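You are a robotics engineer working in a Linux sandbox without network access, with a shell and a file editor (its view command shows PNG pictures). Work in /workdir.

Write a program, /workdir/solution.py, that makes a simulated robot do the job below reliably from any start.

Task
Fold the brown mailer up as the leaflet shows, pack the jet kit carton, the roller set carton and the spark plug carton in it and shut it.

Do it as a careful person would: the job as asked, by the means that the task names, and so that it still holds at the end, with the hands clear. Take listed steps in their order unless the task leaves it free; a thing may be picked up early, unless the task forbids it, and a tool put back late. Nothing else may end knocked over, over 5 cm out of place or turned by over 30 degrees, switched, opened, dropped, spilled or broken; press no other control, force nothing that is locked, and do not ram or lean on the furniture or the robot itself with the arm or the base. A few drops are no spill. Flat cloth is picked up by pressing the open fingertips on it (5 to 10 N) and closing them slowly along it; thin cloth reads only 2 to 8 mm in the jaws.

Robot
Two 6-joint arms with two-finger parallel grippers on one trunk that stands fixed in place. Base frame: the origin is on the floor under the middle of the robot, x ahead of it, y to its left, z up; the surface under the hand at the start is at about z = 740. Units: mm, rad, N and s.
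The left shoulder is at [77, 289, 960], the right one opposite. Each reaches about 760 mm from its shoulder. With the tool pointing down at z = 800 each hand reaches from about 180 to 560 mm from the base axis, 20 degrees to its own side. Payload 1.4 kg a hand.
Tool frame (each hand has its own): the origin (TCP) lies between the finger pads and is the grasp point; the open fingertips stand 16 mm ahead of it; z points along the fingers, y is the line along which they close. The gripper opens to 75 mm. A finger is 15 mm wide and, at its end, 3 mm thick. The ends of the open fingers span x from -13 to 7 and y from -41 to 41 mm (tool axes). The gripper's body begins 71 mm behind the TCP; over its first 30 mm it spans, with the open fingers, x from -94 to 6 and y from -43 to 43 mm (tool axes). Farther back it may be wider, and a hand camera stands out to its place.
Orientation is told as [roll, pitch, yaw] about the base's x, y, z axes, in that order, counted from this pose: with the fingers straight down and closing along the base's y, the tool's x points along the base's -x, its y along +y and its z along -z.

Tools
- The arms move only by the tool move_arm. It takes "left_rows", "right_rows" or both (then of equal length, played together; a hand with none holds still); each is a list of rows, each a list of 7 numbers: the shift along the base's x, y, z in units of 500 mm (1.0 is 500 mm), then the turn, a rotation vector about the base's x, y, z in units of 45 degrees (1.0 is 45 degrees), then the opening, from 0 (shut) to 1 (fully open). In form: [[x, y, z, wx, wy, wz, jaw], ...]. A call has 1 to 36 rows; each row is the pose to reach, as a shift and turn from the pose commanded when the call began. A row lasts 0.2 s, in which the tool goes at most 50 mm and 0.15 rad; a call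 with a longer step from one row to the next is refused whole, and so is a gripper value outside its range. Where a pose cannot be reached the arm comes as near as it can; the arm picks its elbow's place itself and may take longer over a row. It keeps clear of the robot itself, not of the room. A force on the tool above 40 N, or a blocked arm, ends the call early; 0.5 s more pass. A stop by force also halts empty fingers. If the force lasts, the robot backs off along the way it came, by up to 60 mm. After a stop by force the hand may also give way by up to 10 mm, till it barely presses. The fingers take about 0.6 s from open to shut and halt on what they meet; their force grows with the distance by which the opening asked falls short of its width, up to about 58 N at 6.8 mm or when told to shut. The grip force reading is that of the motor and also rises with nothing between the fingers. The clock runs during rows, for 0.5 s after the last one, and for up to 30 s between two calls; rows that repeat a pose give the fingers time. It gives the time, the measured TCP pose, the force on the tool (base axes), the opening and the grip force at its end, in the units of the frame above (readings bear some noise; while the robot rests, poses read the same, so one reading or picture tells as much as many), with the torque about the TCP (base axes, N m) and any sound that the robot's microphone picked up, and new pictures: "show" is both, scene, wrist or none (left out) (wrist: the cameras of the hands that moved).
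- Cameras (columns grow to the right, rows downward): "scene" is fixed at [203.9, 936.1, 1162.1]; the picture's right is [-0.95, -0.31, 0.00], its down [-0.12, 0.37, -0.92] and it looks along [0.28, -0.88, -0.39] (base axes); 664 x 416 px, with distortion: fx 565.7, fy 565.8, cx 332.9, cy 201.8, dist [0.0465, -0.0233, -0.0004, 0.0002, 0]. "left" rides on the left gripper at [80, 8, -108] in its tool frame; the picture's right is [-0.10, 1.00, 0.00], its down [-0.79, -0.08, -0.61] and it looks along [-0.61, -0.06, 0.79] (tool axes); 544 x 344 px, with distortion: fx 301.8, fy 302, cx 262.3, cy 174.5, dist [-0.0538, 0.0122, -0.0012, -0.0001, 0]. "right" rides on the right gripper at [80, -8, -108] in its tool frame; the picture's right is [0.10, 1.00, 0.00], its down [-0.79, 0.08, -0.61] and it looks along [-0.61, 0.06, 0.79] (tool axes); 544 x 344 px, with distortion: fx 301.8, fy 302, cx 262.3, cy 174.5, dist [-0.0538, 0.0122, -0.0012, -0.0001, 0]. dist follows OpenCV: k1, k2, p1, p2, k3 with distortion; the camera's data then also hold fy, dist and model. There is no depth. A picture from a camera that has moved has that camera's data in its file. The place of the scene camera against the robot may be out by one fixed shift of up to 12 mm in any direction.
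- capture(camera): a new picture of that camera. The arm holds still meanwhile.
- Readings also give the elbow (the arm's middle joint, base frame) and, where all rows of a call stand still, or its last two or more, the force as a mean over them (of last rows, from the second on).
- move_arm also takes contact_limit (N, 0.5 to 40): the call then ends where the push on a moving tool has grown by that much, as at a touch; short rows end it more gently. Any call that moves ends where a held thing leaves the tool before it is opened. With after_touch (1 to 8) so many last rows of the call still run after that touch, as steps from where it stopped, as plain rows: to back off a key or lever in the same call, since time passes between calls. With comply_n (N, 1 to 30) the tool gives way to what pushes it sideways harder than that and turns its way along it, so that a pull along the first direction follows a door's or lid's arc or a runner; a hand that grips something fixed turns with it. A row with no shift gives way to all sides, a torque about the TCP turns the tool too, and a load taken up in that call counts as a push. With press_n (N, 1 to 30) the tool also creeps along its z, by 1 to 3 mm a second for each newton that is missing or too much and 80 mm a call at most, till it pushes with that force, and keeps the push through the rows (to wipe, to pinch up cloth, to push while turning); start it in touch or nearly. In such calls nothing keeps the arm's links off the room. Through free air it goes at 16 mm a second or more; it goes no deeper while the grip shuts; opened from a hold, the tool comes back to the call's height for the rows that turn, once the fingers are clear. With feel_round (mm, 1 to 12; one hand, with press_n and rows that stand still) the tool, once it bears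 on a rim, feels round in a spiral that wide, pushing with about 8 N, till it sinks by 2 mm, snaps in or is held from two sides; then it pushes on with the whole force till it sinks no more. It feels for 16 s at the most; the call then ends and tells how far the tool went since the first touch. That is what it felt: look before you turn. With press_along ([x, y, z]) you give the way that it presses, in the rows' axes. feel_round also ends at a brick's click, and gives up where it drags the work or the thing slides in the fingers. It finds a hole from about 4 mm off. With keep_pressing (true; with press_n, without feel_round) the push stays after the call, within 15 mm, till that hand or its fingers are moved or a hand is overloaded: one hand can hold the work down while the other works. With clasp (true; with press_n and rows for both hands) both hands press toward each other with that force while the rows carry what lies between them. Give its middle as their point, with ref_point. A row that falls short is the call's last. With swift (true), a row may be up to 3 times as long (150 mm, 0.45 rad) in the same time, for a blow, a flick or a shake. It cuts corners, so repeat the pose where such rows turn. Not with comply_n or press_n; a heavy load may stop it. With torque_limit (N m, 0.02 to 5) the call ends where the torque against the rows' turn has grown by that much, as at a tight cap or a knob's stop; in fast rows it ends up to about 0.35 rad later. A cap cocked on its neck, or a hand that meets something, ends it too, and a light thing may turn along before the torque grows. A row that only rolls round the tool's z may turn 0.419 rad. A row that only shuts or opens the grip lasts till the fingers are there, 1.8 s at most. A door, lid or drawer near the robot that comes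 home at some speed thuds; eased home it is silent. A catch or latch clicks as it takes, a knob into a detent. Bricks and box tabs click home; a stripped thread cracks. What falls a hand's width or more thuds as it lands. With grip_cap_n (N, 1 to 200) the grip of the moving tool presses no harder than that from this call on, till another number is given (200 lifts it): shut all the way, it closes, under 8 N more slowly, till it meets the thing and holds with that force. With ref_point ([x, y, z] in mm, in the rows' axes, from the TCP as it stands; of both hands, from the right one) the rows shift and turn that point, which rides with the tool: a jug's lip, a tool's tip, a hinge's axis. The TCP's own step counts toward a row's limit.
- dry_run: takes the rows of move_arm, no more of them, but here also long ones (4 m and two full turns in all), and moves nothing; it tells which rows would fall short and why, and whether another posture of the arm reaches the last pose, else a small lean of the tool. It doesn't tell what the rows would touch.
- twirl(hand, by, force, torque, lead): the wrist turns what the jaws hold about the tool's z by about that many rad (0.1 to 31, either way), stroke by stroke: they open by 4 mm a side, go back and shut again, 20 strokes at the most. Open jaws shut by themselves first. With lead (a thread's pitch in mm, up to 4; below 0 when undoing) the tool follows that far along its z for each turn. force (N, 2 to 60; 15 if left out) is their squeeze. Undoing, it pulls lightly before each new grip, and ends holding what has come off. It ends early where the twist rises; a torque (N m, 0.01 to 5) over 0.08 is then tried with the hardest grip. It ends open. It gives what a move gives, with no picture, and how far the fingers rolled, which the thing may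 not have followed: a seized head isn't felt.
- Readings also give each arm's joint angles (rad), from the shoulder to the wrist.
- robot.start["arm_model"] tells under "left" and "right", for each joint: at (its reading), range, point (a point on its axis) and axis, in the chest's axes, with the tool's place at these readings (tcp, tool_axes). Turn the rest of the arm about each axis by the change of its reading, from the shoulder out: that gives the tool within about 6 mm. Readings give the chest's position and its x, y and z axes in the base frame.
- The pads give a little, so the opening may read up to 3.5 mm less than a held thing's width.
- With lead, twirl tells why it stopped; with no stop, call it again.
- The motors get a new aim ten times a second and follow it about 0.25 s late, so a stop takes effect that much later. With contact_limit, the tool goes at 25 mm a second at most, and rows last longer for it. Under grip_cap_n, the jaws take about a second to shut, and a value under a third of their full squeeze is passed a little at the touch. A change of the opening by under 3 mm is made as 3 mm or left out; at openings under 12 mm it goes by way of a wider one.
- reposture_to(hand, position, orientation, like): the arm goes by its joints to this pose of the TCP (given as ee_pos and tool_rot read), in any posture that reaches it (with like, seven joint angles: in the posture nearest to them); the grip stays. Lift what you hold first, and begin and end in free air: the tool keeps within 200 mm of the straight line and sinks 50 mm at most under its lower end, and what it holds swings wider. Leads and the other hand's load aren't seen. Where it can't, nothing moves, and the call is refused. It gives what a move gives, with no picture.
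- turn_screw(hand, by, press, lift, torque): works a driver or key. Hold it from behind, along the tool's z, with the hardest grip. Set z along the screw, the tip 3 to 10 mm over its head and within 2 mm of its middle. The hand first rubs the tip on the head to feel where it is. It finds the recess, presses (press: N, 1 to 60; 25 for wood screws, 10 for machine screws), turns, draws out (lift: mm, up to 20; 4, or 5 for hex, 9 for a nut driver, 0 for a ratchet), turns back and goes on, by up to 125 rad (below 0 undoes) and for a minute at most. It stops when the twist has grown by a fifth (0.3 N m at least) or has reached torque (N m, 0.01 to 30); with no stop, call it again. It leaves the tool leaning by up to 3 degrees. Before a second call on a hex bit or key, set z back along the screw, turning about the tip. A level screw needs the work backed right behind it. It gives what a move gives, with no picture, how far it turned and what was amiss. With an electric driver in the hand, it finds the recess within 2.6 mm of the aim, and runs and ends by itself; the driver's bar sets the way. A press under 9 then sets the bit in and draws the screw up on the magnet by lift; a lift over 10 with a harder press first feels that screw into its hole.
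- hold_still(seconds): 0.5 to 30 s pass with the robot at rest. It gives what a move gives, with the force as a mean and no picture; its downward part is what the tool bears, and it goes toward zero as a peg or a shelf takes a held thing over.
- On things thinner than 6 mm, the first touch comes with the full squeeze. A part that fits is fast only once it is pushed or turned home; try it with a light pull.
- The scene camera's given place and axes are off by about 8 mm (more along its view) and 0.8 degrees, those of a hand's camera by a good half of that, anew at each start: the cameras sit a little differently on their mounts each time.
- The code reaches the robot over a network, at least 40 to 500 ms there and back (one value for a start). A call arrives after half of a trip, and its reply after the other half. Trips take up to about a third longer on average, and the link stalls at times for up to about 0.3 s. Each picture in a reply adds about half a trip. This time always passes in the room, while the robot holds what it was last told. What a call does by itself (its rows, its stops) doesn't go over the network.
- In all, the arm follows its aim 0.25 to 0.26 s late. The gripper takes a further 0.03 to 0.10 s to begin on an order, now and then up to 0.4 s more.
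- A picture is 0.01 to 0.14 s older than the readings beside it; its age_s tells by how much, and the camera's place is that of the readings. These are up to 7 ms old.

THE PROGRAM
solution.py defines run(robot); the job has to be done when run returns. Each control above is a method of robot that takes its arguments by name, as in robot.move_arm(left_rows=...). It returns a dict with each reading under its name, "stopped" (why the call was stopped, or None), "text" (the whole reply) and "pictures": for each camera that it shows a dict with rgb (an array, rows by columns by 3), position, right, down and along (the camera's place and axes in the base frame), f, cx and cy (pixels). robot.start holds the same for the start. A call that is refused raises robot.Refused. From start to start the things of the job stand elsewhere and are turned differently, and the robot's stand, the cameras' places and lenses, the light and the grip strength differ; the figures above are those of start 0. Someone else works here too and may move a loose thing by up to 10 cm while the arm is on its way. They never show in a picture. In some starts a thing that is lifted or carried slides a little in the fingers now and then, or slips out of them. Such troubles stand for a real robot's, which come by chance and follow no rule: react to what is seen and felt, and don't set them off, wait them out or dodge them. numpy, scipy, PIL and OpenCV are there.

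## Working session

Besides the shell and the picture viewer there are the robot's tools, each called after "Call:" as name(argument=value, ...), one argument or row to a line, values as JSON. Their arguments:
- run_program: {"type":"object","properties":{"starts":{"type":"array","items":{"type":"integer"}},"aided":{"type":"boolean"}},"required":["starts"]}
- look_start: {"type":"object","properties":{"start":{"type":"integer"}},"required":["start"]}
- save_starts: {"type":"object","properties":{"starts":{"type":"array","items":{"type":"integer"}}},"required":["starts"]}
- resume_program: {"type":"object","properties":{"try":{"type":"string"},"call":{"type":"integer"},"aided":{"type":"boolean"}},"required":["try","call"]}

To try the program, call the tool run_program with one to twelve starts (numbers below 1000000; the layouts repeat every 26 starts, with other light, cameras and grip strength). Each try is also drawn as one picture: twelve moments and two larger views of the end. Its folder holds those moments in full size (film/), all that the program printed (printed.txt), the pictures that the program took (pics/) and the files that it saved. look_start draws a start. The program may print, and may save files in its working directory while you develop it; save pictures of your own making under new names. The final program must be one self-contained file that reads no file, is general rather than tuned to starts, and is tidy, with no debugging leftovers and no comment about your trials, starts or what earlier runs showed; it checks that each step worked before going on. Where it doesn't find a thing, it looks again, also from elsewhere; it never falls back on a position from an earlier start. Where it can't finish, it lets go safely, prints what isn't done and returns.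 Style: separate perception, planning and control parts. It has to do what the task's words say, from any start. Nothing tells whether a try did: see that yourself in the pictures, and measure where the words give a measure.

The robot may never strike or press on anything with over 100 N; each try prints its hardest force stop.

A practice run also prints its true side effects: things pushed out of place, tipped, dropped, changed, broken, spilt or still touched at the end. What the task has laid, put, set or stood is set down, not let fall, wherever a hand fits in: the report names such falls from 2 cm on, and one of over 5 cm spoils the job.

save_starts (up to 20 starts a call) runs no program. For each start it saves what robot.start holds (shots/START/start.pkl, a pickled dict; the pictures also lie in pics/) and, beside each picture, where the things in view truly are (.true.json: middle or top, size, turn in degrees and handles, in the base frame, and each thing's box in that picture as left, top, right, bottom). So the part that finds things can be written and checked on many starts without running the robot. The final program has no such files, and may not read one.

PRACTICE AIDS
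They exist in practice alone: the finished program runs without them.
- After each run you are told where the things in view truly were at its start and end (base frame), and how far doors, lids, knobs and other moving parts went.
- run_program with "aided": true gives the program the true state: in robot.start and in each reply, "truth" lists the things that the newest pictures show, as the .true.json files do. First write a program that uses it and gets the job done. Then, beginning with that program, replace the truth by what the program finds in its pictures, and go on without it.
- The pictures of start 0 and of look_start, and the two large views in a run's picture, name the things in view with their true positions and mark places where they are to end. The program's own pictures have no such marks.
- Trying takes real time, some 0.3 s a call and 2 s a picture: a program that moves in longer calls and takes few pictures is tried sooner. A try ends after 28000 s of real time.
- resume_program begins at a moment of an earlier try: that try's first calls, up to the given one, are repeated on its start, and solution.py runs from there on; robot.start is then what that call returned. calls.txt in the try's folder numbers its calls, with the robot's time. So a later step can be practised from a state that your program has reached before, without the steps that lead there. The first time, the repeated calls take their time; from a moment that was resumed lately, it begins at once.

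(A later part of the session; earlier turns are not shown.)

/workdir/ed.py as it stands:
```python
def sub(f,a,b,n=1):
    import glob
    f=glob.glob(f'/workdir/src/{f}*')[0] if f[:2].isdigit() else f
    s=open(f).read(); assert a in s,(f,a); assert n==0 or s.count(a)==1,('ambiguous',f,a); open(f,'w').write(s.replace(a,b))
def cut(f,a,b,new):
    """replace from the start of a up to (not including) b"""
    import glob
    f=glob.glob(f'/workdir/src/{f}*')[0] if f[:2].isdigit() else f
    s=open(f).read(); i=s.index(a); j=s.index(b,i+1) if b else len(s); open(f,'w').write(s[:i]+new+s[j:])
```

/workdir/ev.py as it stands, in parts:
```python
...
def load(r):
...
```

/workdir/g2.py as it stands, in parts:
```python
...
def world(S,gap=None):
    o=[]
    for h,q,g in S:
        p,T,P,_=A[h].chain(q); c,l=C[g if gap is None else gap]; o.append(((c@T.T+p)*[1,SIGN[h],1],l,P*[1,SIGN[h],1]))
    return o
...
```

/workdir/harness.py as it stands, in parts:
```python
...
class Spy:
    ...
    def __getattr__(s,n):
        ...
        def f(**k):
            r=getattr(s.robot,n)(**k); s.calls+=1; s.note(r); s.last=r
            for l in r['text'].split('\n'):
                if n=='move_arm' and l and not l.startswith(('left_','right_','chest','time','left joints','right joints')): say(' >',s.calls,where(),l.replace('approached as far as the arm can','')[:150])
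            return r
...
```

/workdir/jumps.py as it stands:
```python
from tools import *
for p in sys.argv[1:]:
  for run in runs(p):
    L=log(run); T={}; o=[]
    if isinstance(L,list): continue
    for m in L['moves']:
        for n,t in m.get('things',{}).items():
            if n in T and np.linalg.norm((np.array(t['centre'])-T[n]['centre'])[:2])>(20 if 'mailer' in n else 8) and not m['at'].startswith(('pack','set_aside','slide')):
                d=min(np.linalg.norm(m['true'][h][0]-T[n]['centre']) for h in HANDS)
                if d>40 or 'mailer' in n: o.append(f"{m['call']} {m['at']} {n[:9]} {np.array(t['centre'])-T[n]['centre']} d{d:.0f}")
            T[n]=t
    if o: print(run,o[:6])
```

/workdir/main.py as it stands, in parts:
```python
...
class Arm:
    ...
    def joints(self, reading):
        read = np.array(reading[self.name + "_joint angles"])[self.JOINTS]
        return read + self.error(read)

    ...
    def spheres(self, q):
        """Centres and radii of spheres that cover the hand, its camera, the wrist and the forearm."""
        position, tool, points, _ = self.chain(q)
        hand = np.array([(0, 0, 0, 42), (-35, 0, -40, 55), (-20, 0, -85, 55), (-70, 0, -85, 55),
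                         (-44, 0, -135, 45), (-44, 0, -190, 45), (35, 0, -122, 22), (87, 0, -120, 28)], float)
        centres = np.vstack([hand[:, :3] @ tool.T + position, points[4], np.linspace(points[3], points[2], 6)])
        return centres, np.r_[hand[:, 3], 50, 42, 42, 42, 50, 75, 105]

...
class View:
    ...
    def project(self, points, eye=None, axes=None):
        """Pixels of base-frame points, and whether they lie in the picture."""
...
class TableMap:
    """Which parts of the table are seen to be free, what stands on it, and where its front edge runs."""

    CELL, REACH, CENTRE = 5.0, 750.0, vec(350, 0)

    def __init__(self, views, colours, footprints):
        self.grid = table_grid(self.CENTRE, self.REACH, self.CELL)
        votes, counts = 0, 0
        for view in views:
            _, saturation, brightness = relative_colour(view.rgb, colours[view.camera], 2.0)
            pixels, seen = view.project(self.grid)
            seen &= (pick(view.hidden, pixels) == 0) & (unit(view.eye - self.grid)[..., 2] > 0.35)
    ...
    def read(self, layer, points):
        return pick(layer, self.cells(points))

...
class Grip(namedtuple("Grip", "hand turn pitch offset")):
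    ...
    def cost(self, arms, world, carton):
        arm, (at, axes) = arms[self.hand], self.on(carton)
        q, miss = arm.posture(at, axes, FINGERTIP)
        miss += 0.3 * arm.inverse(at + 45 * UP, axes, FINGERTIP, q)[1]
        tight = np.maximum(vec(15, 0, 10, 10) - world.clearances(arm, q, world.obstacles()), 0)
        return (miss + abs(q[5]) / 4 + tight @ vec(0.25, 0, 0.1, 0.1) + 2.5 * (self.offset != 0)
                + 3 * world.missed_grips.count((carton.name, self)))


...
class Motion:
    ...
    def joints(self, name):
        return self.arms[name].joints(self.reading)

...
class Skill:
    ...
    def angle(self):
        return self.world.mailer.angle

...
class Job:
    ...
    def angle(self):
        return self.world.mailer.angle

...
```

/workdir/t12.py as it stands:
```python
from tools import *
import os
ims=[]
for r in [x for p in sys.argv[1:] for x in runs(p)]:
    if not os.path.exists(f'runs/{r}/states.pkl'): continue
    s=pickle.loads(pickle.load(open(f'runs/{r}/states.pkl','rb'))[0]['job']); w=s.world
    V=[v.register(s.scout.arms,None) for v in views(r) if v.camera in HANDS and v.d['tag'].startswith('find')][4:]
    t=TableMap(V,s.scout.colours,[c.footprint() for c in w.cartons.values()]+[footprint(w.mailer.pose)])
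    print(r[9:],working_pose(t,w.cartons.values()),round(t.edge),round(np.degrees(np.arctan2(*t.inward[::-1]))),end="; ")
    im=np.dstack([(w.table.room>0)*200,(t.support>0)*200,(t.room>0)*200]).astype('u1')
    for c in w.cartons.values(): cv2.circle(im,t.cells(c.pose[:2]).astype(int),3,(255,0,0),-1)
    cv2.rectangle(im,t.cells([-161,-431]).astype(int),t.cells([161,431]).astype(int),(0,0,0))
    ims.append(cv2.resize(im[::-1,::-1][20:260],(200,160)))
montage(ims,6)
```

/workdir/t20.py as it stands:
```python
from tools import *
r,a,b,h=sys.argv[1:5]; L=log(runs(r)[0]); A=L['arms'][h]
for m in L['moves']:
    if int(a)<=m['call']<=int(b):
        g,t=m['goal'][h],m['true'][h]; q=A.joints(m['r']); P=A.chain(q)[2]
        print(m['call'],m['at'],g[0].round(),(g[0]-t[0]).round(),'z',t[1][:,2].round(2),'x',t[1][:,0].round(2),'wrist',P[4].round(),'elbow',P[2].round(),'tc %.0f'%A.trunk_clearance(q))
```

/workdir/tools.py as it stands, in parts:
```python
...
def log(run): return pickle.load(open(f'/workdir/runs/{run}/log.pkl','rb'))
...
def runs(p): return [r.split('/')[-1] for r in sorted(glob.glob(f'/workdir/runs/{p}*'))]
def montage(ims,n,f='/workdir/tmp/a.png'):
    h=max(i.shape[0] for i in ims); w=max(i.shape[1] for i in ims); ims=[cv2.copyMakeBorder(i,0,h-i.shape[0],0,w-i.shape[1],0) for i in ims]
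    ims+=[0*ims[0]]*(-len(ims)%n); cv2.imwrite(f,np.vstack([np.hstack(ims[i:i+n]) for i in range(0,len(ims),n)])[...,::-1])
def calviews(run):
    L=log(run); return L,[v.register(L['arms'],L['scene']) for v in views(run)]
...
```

```bash
cd /workdir && grep -c RETRY runs/066_*/detail.txt | tr '\n' ' '; python3 t20.py 066_start166 395 399 right; python3 t12.py 066_start166 066_start161 066_start179 >/dev/null; cat > t17.py <<'E'
from tools import *
L,V=calviews('066_start166'); ims=[cv2.resize(cv2.imread('tmp/a.png')[:160,:200,::-1],(316,253))]; ims[0]=np.pad(ims[0],((0,0),(0,84),(0,0)))
s=pickle.loads(pickle.load(open('runs/066_start166/states.pkl','rb'))[0]['job']); t=s.world.table
m=[m for m in L['moves'] if m['call']==398][0]; A=L['arms']['right']; q=A.joints(m['r']); c,r=A.spheres(q); print((t.read(t.room,c)-r).round(), t.inward)
W=[v for v in V if v.camera=='right' and v.d['tag'].startswith('find')]
for v in (W[-3],W[-1]):
    im=v.rgb.copy(); P=t.grid[np.abs(t.room)<6]; p,s_=v.project(P)
    for x in p[s_]: cv2.circle(im,x.astype(int),1,(255,0,0),-1)
    ims.append(cv2.resize(im,(400,253)))
montage(ims,3)
E
python3 t17.py; python3 jumps.py 066 | cut -c1-300
```

```text
runs/066_start161/detail.txt:6 runs/066_start162/detail.txt:1 runs/066_start163/detail.txt:0 runs/066_start164/detail.txt:2 runs/066_start166/detail.txt:1 runs/066_start179/detail.txt:6 395 pick_up:2055 [  63. -498.  746.] [ 1.  1. -3.] z [ 0.2  0.1 -1. ] x [0.9 0.3 0.2] wrist [ -34. -559.  909.] elbow [  15. -409. 1203.] tc 7
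396 pick_up:2056 [  63. -498.  746.] [-1. -1. -3.] z [ 0.2  0.1 -1. ] x [0.9 0.3 0.2] wrist [ -34. -558.  908.] elbow [  15. -411. 1203.] tc 6
397 carrying:2068 [  63. -498.  776.] [-1. -2. -1.] z [ 0.2  0.1 -1. ] x [0.9 0.3 0.2] wrist [ -33. -558.  936.] elbow [  24. -385. 1212.] tc 5
398 set_aside:2089 [ 110. -675.  782.] [ -6. -13. -12.] z [-0.   0.3 -1. ] x [-0.1  0.9  0.3] wrist [ 135. -793.  944.] elbow [  94. -540. 1099.] tc 96
399 set_aside:2089 [ 116. -662.  792.] [0. 0. 0.] z [-0.1  0.3 -1. ] x [-0.1  0.9  0.3] wrist [ 137. -793.  941.] elbow [  95. -542. 1096.] tc 95
[ 67.  31.  31.  29.  38.  40.  85. 109.  40.  44.  41.  55.  75.  78.  76.] [ 0.7 -0.7]
066_start164 ['347 pick_up:2045 roller se [-45. -14.   0.] d50', '349 pick_up:2050 roller se [-43. -12.   0.] d116']
066_start179 ['502 roll_side_wall:2012 brown mai [11. 17.  2.] d92', '690 withdraw:1503 brown mai [-33. -27.  88.] d155', '691 views_from:1573 brown mai [ -7.  36. -51.] d209']
```

View /workdir/tmp/a.png

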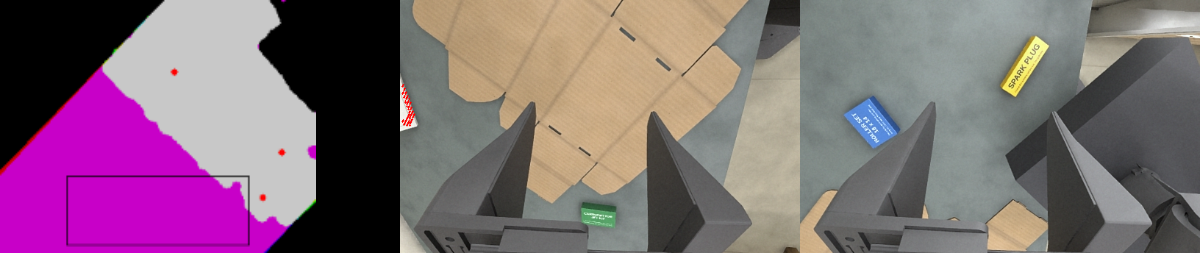

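```bash
cd /workdir && cat > tmp/e.py <<'E'
import sys; sys.path.insert(0,'/workdir')
from ed import *
sub('35','5.0, 750.0, vec(350, 0)','5.0, 900.0, vec(350, 0)')
sub('50','vec(15, 0, 10, 10) - world','vec(15, 0, 10, 25) - world')
sub('50','vec(0.25, 0, 0.1, 0.1)','vec(0.25, 0, 0.1, 0.3)')
E
python3 tmp/e.py; cat mv.py tab.py | cut -c1-330; python3 mv.py 066_start179 299 312 row,rwt,riw,fw,bw,rfe,rbe r | cut -c1-170
```

```text
"""python3 mv.py RUN first last [panels] : moves in the mailer's frame: tip (lag) opening force"""
from tools import *
import harness as H
run=runs(sys.argv[1])[0]; L=log(run); a,b=map(int,sys.argv[2:4]); N=sys.argv[4].split(',') if len(sys.argv)>4 else []
hands=[h for h in HANDS if len(sys.argv)<6 or h[0] in sys.argv[5]]; f=lambda x:','.join('%d'%round(y) for y in x)
for m in L['moves']:
    if a<=m['call']<=b:
        K=[k for k in L['looks'] if k['calls'][-1]<m['call']]; pose=K[-1]['got'].pose if K else L['looks'][0]['prior'].pose; R=rot_z(pose[2]); t=m['things'].get('brown mailer')
        print(m['call'],m['at'].split(':')[-1],f([*t['centre'][:2],t['yaw']+90,t['tilt']]) if t else '',*['%s%.0f'%(H.SHORT[n],x) for n,x in m['A'].items() if H.SHORT[n] in N],
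          *[f"|{f(unplace(pose,m['true'][h][0]))} ({f((m['true'][h][0]-m['goal'][h][0])@R)}) o{m['r'][h+'_opening']:.0f} F{f(np.array(m['r'][h+'_ft_force'])@R)}" for h in hands],m['r'].get('heard') or '')
from tools import *
for run in runs(sys.argv[1]):
    L=log(run)
    for side in ('right','left'):
        A={}; out=[]; last=None
        for m in L['moves']:
            A.update(m['A'])
            try: a,b,c=(A[f'{side} {n}'] for n in('outer wall','wall top','inner wall'))
            except KeyError: continue
            if a+b+c>255:
                v=103.3+73*cosd(a)+6.8*cosd(a+b)+72.2*cosd(a+b+c); z=1.5+73*sind(a)+6.8*sind(a+b)+72.2*sind(a+b+c)
                s='%.1f/%.1f'%(v,z)
                if s!=last: out.append('%d:%s w%.0f o%.0f g%.0f%s'%(m['call'],s,b,m['r'][side+'_opening'],m['r'][side+'_grip_force'],'*' if m['r'].get('heard') else ''))
                last=s
        print(run[4:],side[0],' '.join(out[:int(sys.argv[2]) if len(sys.argv)>2 else 11]))
299 2011 383,29,2,0 row23 bw92 rwt1 fw88 riw1 |-9,-252,27 (-1,-3,3) o0 F0,0,2 
300 2012 382,30,1,0 rfe90 row90 rwt14 fw88 riw122 rbe96 |-5,-84,47 (3,2,7) o40 F0,0,2 
301 2013 382,30,1,0 rfe90 row90 rwt16 fw88 riw138 rbe90 |-1,-88,24 (7,5,14) o35 F1,1,4 
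304 2016 384,31,1,0 rfe90 row90 rwt29 fw88 riw133 rbe90 |0,-91,22 (8,4,10) o28 F-2,-3,5 
305 2016 384,31,2,0 rfe90 row90 bw91 rwt40 riw129 rbe90 |0,-95,21 (8,3,9) o20 F0,0,4 
308 2016 385,31,1,0 rfe90 row90 bw91 rwt52 riw123 rbe90 |1,-97,19 (9,3,7) o14 F-3,-3,4 
309 2020 384,31,1,0 rfe90 row90 bw91 rwt58 riw121 rbe90 |0,-99,19 (8,-1,3) o10 F1,-1,2 
310 2021 385,31,1,0 rfe90 row90 bw91 rwt60 riw119 rbe90 |-3,-100,8 (5,-2,-1) o10 F2,-1,11 
311 2022 384,31,1,0 rfe90 row90 bw91 rwt60 riw117 rbe90 |-2,-100,9 (6,0,0) o14 F2,3,4 
312 2020 385,32,1,2 rfe90 row90 bw91 rwt60 riw119 rbe90 |-2,-99,17 (6,-1,1) o10 F0,-4,0 
```

```bash
cd /workdir && cat > t23.py <<'E'
from tools import *
for r in [x for p in sys.argv[1:] for x in runs(p)]:
    L=log(r); K=[k for k in L.get('looks',[]) if k['step']=='fold up the back wall']
    R=[m for m in L['moves'] if m['at'].startswith('roll_side')]
    if not K or not R: continue
    k=K[-1]; K2=[x for x in L['looks'] if x['step'].startswith('roll the right')][0]; A={}
    for m in L['moves']:
        if m['call']<=R[0]['call']: A.update(m['A'])
    n=next((i for i,m in enumerate(R) if m['r'].get('heard')),None)
    print(r[9:],'est %.1f t%.1f | %.1f t%.1f | true %.1f -> %.1f fw %.1f rbe %.0f lag %.0f click at'%(k['got'].angle['back wall'],k['got'].tilt,K2['got'].angle['back wall'],K2['got'].tilt,k['true'].angle['back wall'],A['back wall'],A['front wall'],A['right back ear'],np.linalg.norm(R[2]['true']['right'][0]-R[2]['goal']['right'][0])),n)
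E
python3 t23.py 061 062 065 066
```

```text
104 est 89.2 t0.1 | 89.5 t0.1 | true 89.2 -> 89.6 fw 87.8 rbe 97 lag 9 click at 9
106 est 89.7 t0.1 | 90.1 t0.1 | true 89.7 -> 90.1 fw 87.6 rbe 96 lag 7 click at 8
113 est 87.9 t0.1 | 87.6 t0.1 | true 87.9 -> 87.6 fw 87.7 rbe 96 lag 6 click at 8
117 est 87.8 t0.2 | 87.7 t0.1 | true 87.8 -> 87.8 fw 87.7 rbe 96 lag 9 click at 12
120 est 89.9 t0.1 | 90.2 t0.1 | true 89.9 -> 90.2 fw 87.6 rbe 96 lag 8 click at 9
107 est 88.3 t0.1 | 88.0 t0.2 | true 87.6 -> 87.3 fw 87.9 rbe 96 lag 7 click at 8
109 est 88.6 t0.0 | 87.7 t0.1 | true 88.0 -> 87.3 fw 87.7 rbe 96 lag 6 click at 11
114 est 86.1 t0.3 | 86.7 t0.3 | true 85.2 -> 85.4 fw 87.9 rbe 96 lag 5 click at 8
118 est 88.3 t-0.0 | 88.4 t-0.1 | true 87.7 -> 87.8 fw 87.7 rbe 96 lag 1 click at None
154 est 89.7 t-1.2 | 89.9 t-1.2 | true 90.6 -> 90.6 fw 87.7 rbe 97 lag 5 click at 9
133 est 88.2 t0.1 | 88.0 t0.2 | true 87.6 -> 87.3 fw 87.8 rbe 97 lag 6 click at 9
140 est 86.8 t0.0 | 87.0 t0.0 | true 86.6 -> 86.7 fw 87.7 rbe 97 lag 6 click at 8
144 est 88.3 t0.0 | 88.0 t0.0 | true 87.8 -> 87.6 fw 88.0 rbe 96 lag 8 click at 8
180 est 89.2 t-0.4 | 89.3 t-0.4 | true 89.1 -> 89.3 fw 87.5 rbe 97 lag 8 click at 9
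161 est 88.6 t0.7 | 87.0 t1.1 | true 87.9 -> 87.4 fw 87.6 rbe 96 lag 5 click at 8
162 est 88.1 t-0.1 | 87.9 t-0.1 | true 87.8 -> 87.7 fw 87.8 rbe 97 lag 9 click at 9
163 est 88.5 t-0.5 | 88.3 t-0.5 | true 88.6 -> 88.2 fw 87.7 rbe 96 lag 6 click at 8
164 est 88.4 t0.2 | 88.2 t0.1 | true 87.5 -> 87.2 fw 87.7 rbe 97 lag 7 click at None
166 est 87.2 t0.3 | 87.4 t0.4 | true 86.2 -> 86.2 fw 87.7 rbe 97 lag 7 click at 8
179 est 89.1 t-2.2 | 89.2 t-2.2 | true 91.3 -> 91.5 fw 87.6 rbe 96 lag 8 click at None
```

```bash
cd /workdir && awk '/look 386/,0' runs/066_start179/detail.txt | grep -v '^agree\|   err\|left the tool' | sed 's/ lfe.. lbe..//' | head -22 | cut -c1-130; python3 mv.py 066_start179 325 329 row,rwt,riw,fw,bw r | cut -c1-170
```

```text
 look 386 (381 35 -0.4 t-1) fw88 bw43 l-3 t-2 lwt-2 liw2 rfe90 rbe91 row53 rwt31 riw78 rw-2
 look 395 (383 35 0.1 t-2) fw93 bw85 l3 liw2 rfe86 rbe91 row51 rwt27 riw77 rw-2
 look 422 (390 41 0.6 t-2) fw94 bw88 l4 t-2 liw2 rfe86 rbe91 row51 rwt34 riw70 rw-2
 look 451 (392 42 1.2 t-2) fw94 bw88 l3 t-2 liw2 rfe86 rbe91 row51 rwt35 riw72 rw-2
 look 476 (394 43 1.3 t-2) fw94 bw88 l3 t-2 liw2 rfe86 rbe91 row51 rwt36 riw73 rw-2
RETRY the right side wall does not lock
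 look 484 (392 42 1.6 t-0) fw86 bw43 l-2 t-2 lwt-3 liw3 rfe91 rbe91 row51 rwt33 riw79
 look 490 (392 41 1.5 t-1) fw84 bw43 l-2 t-3 lwt-3 liw3 rfe91 rbe91 row53 rwt33 riw78 rw-2
 look 499 (394 40 1.8 t-1) fw87 bw89 lwt-3 liw3 rfe91 rbe91 row52 rwt32 riw78 rw-2
 > 502 roll_side_wall:2012 stops so far: 1, the hardest at 40 N
 > 502 roll_side_wall:2012 stopped in row 25 (right hand): the force on the tool passed its limit at 40 N (the readings are from a
RETRY stopped in row 25 (right hand): the force on the tool passed its limit at 40 N (the readings are from after the stop); the c
 > 503 withdraw:1497 stops so far: 1, the hardest at 40 N
 > 504 withdraw:1497 stops so far: 1, the hardest at 40 N
 > 505 withdraw:1503 stops so far: 1, the hardest at 40 N
 > 506 withdraw:1503 stops so far: 1, the hardest at 40 N
 > 507 views_from:1573 stops so far: 1, the hardest at 40 N
 > 508 views_from:1573 stops so far: 1, the hardest at 40 N
 look 511 (397 59 0.6 t-0) fw87 bw46 l-4 t-2 lwt-4 liw4 rfe90 rbe90 row52 rwt18 riw74
 > 512 raise_back_wall:1923 stops so far: 1, the hardest at 40 N
 > 513 raise_back_wall:1924 stops so far: 1, the hardest at 40 N
 > 514 raise_back_wall:1924 stops so far: 1, the hardest at 40 N
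325 2010 383,32,0,0 bw91 rwt35 fw88 riw78 |-13,-177,167 (-5,-2,-3) o75 F-2,1,2 
326 2011 383,32,0,0 row52 bw91 rwt35 riw78 |-13,-177,60 (-5,-1,-1) o75 F-2,0,3 
327 2012 382,33,0,0 row88 rwt30 fw88 riw115 |-13,-88,37 (-5,-1,-3) o40 F-2,-2,1 
328 2013 382,33,0,0 row90 rwt32 fw88 riw127 |-9,-92,10 (-1,0,0) o35 F-1,0,0 
329 2016 382,33,0,0 row90 rwt36 fw88 riw130 |-9,-94,10 (-1,1,-2) o27 F2,2,-1 
```

```bash
cd /workdir && python3 tab.py 066_start179 60 | head -1 | tr ' ' '\n' | paste -sd' ' | sed 's/ g[0-9]*//g' | cut -c1-1100; python3 tab.py 066_start162 9 | head -1;  python3 mv.py 066_start179 398 408 row,rwt,riw,fw,bw,rbe r | cut -c1-170 | sed -n '1,2p;6,8p'
```

```text
start179 r 305:84.6/8.8 w40 o20 308:92.0/6.6 w52 o14 309:96.9/5.8 w58 o10 310:96.9/5.6 w60 o10 311:93.6/5.8 w60 o14 312:97.0/5.6 w60 o10 317:94.6/5.6 w61 o14 318:97.0/5.6 w61 o9 319:97.1/5.5 w61 o9 320:96.0/5.5 w62 o14 329:80.7/10.1 w36 o27 332:88.9/7.4 w48 o19 333:93.8/6.1 w56 o15 334:96.9/5.9 w58 o9 335:96.9/5.8 w59 o9 336:96.3/5.7 w59 o14 337:96.9/5.7 w60 o10 338:96.9/5.6 w60 o13 339:96.9/5.7 w60 o15 340:97.0/5.7 w60 o9 341:96.9/5.7 w60 o9 342:93.0/5.8 w60 o14 343:97.0/5.6 w61 o9 345:95.7/5.6 w61 o14 355:86.5/8.2 w42 o20 356:92.7/6.7 w51 o14 357:96.9/5.8 w58 o10 358:97.0/5.7 w60 o10 359:95.2/5.9 w58 o14 360:96.9/5.7 w59 o10 361:96.9/5.6 w60 o13 362:96.9/5.7 w60 o14 365:93.1/5.8 w60 o14 366:96.9/5.7 w60 o9 368:96.8/5.6 w61 o14 403:88.5/7.5 w47 o19 406:93.7/6.3 w55 o13 407:97.0/5.8 w59 o9 408:96.9/5.8 w59 o9 409:96.3/5.3 w64 o14 410:96.9/5.6 w60 o10 412:96.8/5.6 w61 o14 413:96.9/5.6 w60 o9 414:97.0/5.6 w61 o9 415:96.9/5.5 w62 o15 416:96.9/5.6 w61 o9 417:96.9/5.5 w62 o9 429:80.4/10.3 w35 o27 432:88.4/7.5 w47 o19 435:94.0/6.2 w55 o13 436:96.8/5.8 w59 o10 437:96.9/5.6 w60 o10 438:94.5/
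start162 r 256:86.3/5.0 w75 o21 g1 259:93.9/4.8 w69 o13 g3 260:96.9/4.5 w70 o9 g24 261:97.0/4.5 w70 o9 g24 262:96.8/3.4 w81 o14 g0* 263:95.7/3.4 w81 o30 g0 272:97.1/3.3 w82 o9 g53 273:97.0/3.3 w82 o9 g53 278:96.9/3.3 w82 o9 g53
398 2012 387,43,0,0 row91 rwt6 fw89 riw115 rbe113 |-5,-76,58 (3,10,19) o41 F-4,-2,9 
399 2013 387,43,0,0 row90 bw91 rwt30 fw88 riw132 rbe90 |-7,-87,13 (1,5,3) o36 F-2,-1,2 
407 2020 389,42,1,0 row90 bw91 rwt59 fw88 riw121 rbe90 |-5,-95,13 (3,3,-3) o9 F1,2,-2 
408 2021 389,42,1,0 row90 bw91 rwt59 fw88 riw121 rbe90 |-8,-95,10 (0,3,1) o9 F1,0,12 
```

```bash
cd /workdir && sed -i "s/not l.startswith(('left_'/not l.startswith(('stops so far','left_'/" harness.py; awk '/look 511/,0' runs/066_start179/detail.txt | grep -v '^agree\|   err\|left the tool' | awk '/stops so far/{k=$7 $11; if(k==p) next; p=k} 1' | sed 's/ lfe.. lbe..//' | head -32 | cut -c1-110 | grep -v '^  File\|^    '
```

```text
 look 511 (397 59 0.6 t-0) fw87 bw46 l-4 t-2 lwt-4 liw4 rfe90 rbe90 row52 rwt18 riw74
 > 512 raise_back_wall:1923 stops so far: 1, the hardest at 40 N
 look 517 (397 59 0.4 t-0) fw87 bw46 l-3 t-2 lwt-4 liw4 rfe90 rbe89 row53 rwt16 riw73
 look 526 (398 60 0.7 t1) fw90 bw90 lwt-3 liw4 rfe87 rbe89 row51 rwt18 riw78 rw-3
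 look 551 (404 66 0.6 t1) fw90 bw91 lwt-3 liw4 rfe87 rbe89 row51 rwt45 riw65 rw-3
 look 576 (406 71 -0.8 t1) fw90 bw90 lwt-3 liw4 rfe87 rbe89 row48 rwt36 riw64 rw-3
 look 607 (403 72 -1.8 t1) fw90 bw90 lwt-3 liw4 rfe87 rbe89 row51 rwt40 riw70 rw-3
RETRY the right side wall does not lock
 look 615 (401 70 -0.9 t38) fw83 bw42 l-5 lwt-6 liw5 rfe89 rbe91 row52 rwt32 riw77
 look 621 (401 69 -1.0 t37) fw84 bw41 l-4 lwt-6 liw5 rfe91 rbe91 row52 rwt32 riw77
 look 630 (403 68 -0.7 t-2) fw84 bw52 l-8 t3 low3 lwt-7 liw5 rfe95 rbe93 row51 rwt29 riw74
 look 635 (402 68 -0.7 t-1) fw83 bw46 l-8 t2 low2 lwt-6 liw6 rfe94 rbe93 row51 rwt32 riw77
 look 641 (402 69 -0.8 t-1) fw81 bw46 l-7 low2 lwt-6 liw6 rfe94 rbe93 row53 rwt32 riw77
 look 650 (406 67 0.7 t-1) fw83 bw90 l-6 t2 low2 lwt-6 liw6 rfe94 rbe93 row53 rwt31 riw76
 look 673 (410 70 1.3 t-1) fw84 bw90 l-5 t2 low2 lwt-6 liw6 rfe94 rbe93 row51 rwt36 riw76
 > 686 roll_side_wall:2022 stops so far: 2, the hardest at 85 N
 > 686 roll_side_wall:2022 stopped in row 2 (right hand): the force on the tool passed its limit at 85 N (the 
RETRY stopped in row 2 (right hand): the force on the tool passed its limit at 85 N (the readings are from aft
 look 695 (396 79 0.2 t19) fw56 bw60 l-64 t23 lwt-9 liw8 lw-8 rfe65 rbe96 row52 rwt26 riw65 rw-11
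 look 699 (370 81 0.1 t36) fw83 bw41 l-7 t2 low2 lwt-9 liw11 rfe89 rbe88 row52 rwt11 riw79 rw-2
 look 705 (370 80 -0.2 t35) fw84 bw40 l-6 low2 lwt-9 liw11 rfe90 rbe88 row53 rwt11 riw79 rw-2
 look 716 (384 79 -0.3 t0) fw81 bw55 l-7 t3 low2 lwt-7 liw13 rfe93 rbe96 row51 rwt13 riw83 rw4
 look 721 (385 80 -0.4 t0) fw81 bw46 l-7 t3 lwt-8 liw12 rfe93 rbe96 row52 rwt12 riw82 rw2
 look 727 (385 79 -0.6 t-1) fw82 bw45 l-7 t2 low2 lwt-9 liw12 rfe93 rbe96 row52 rwt11 riw81
 look 736 (387 79 -0.2 t-1) fw82 bw90 l-6 t3 low2 lwt-9 liw12 rfe93 rbe96 row52 rwt11 riw81
 look 740 (387 79 -0.4 t-1) fw82 bw87 l-6 t3 low2 lwt-9 liw12 rfe93 rbe96 row52 rwt12 riw82
 look 767 (388 84 -1.0 t-1) fw84 bw87 l-6 t3 low2 lwt-9 liw12 rfe93 rbe96 row51 rwt36 riw76
 > 771 roll_side_wall:2013 stops so far: 3, the hardest at 85 N
 > 771 roll_side_wall:2013 stopped in row 3 (right hand): the force on the tool passed its limit at 40 N (the 
RETRY stopped in row 3 (right hand): the force on the tool passed its limit at 40 N (the readings are from aft
Traceback (most recent call last):
```

```bash
cd /workdir && cat > t23.py <<'E'
from tools import *
for r in [x for p in sys.argv[1:] for x in runs(p)]:
    L=log(r); o=[]
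    for side in ('right','left'):
        A={}; n=0
        for m in L['moves']:
            A.update(m['A']); b,c=A.get(side+' wall top',0),A.get(side+' inner wall',0)
            if b+c>100 and n<1: o.append('%.0f/%.0f'%(b,c)); n+=1
    print(r[9:],*o,end='; ')
E
python3 t23.py 056 057 058 061 062 065 066
```

```text
52; 53 70/63; 59; 64; 67; 73; 54 99/36 74/63; 60 99/36 99/34; 64 98/36 99/33; 71 98/35 100/35; 78 98/39 79/56; 85 99/34 83/57; 100 98/38 100/37; 79 99/35 99/35; 82 98/36 99/35; 87; 91 99/34 99/32; 94; 104 99/35 99/37; 106 99/37 100/33; 113 99/36 100/34; 117 99/35 99/36; 120 99/35 100/34; 128; 107 99/37 100/35; 109 99/37 99/31; 114 95/45 100/30; 118; 127; 154 99/38; 133 99/37 100/34; 135; 140 99/37 100/32; 144 99/34 99/36; 153; 180 99/35 99/35; 161 98/38 100/33; 162 99/34 100/36; 163 99/36 100/32; 164 99/38 99/33; 166 99/37 99/31; 179 14/122; 
```

```bash
cd /workdir && python3 mv.py 066_start161 432 441 l,lw l | cut -c1-170; python3 t20.py 066_start161 437 438 right;  python3 t20.py 066_start161 435 438 left; c=$(grep '^# 14' runs/066_start166/detail.txt | awk '{print $8}'); python3 mv.py 066_start166 $((c+5)) $((c+9)) l,lw l | cut -c1-170; cat film.py | head -5 | cut -c1-200
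```

```text
432 2144 406,-48,3,0 l-10 |-86,121,276 (-3,-2,-2) o75 F-1,1,0 
433 2223 406,-48,3,0 lw0 |-11,199,139 (-1,-1,-1) o20 F0,0,2 
434 2224 406,-48,3,0 l-10 lw0 |100,136,119 (-2,0,-5) o20 F2,-1,0 
435 2226 405,-48,3,0 l-10 lw25 |38,121,118 (-15,-6,-6) o43 F2,1,-1 
436 2226 405,-48,3,0 l-10 lw25 |50,85,129 (-5,-9,5) o65 F-1,0,0 
437 2226 407,-49,2,0 l-11 lw25 |64,71,129 (3,4,5) o40 F-3,3,2 
438 2227 408,-52,1,0 l-10 lw12 |73,67,128 (10,12,4) o16 F-2,5,3 
440 2230 409,-52,1,0 l-10 lw36 |63,57,135 (8,2,11) o75 F0,3,3 
441 2231 408,-52,1,0 l-10 lw25 |4,194,180 (-1,-1,-4) o75 F2,0,0 
437 crease_wing:2226 [ 344. -115.  790.] [0. 2. 1.] z [-0.   0.4 -0.9] x [ 0.  -0.9 -0.4] wrist [ 380. -126.  981.] elbow [ 161. -241. 1204.] tc 112
438 crease_wing:2227 [ 344. -115.  790.] [0. 3. 1.] z [-0.   0.4 -0.9] x [ 0.  -0.9 -0.4] wrist [ 380. -127.  981.] elbow [ 161. -242. 1204.] tc 112
435 crease_wing:2226 [452.  80. 864.] [15.  7.  6.] z [-0.1 -0.7 -0.7] x [-0.  -0.7  0.7] wrist [486. 222. 964.] elbow [ 233.  267. 1170.] tc 204
436 crease_wing:2226 [456.  47. 864.] [ 5. 10. -5.] z [ 0.  -0.7 -0.7] x [ 0.  -0.7  0.7] wrist [481. 186. 980.] elbow [ 221.  254. 1176.] tc 207
437 crease_wing:2226 [462.  20. 864.] [-3. -4. -5.] z [ 0.  -0.7 -0.7] x [ 0.  -0.7  0.7] wrist [493. 168. 985.] elbow [ 228.  247. 1170.] tc 207
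438 crease_wing:2227 [465.   8. 864.] [-10. -12.  -4.] z [ 0.1 -0.7 -0.8] x [ 0.  -0.8  0.7] wrist [501. 163. 987.] elbow [ 233.  244. 1165.] tc 205
451 2224 406,-96,1,0 l-9 lw0 |102,137,126 (0,1,2) o20 F-2,1,0 
452 2226 404,-95,2,0 l-8 lw53 |49,124,123 (-4,-3,-1) o43 F3,1,0 
453 2226 404,-95,2,0 l-8 lw97 |52,91,128 (-3,-4,4) o66 F-4,3,1 
454 2226 405,-96,1,0 l-9 lw134 |62,71,126 (2,4,2) o40 F-6,3,1 
455 2227 405,-96,1,0 l-7 lw164 |59,59,123 (-3,4,-1) o14 F-5,2,1 
import sys,glob,cv2,numpy as np,pickle
# film.py RUN [idx,...] [crop x0,y0,x1,y1] [scale] : montage of film frames;  RUN:cam for program pictures
run=sys.argv[1]
if ':' in run:
    run,cam=run.split(':'); fs=sorted(sum([glob.glob(f'runs/{run}/pics/*_{c}.png') for c in cam.split(',')],[]))
```

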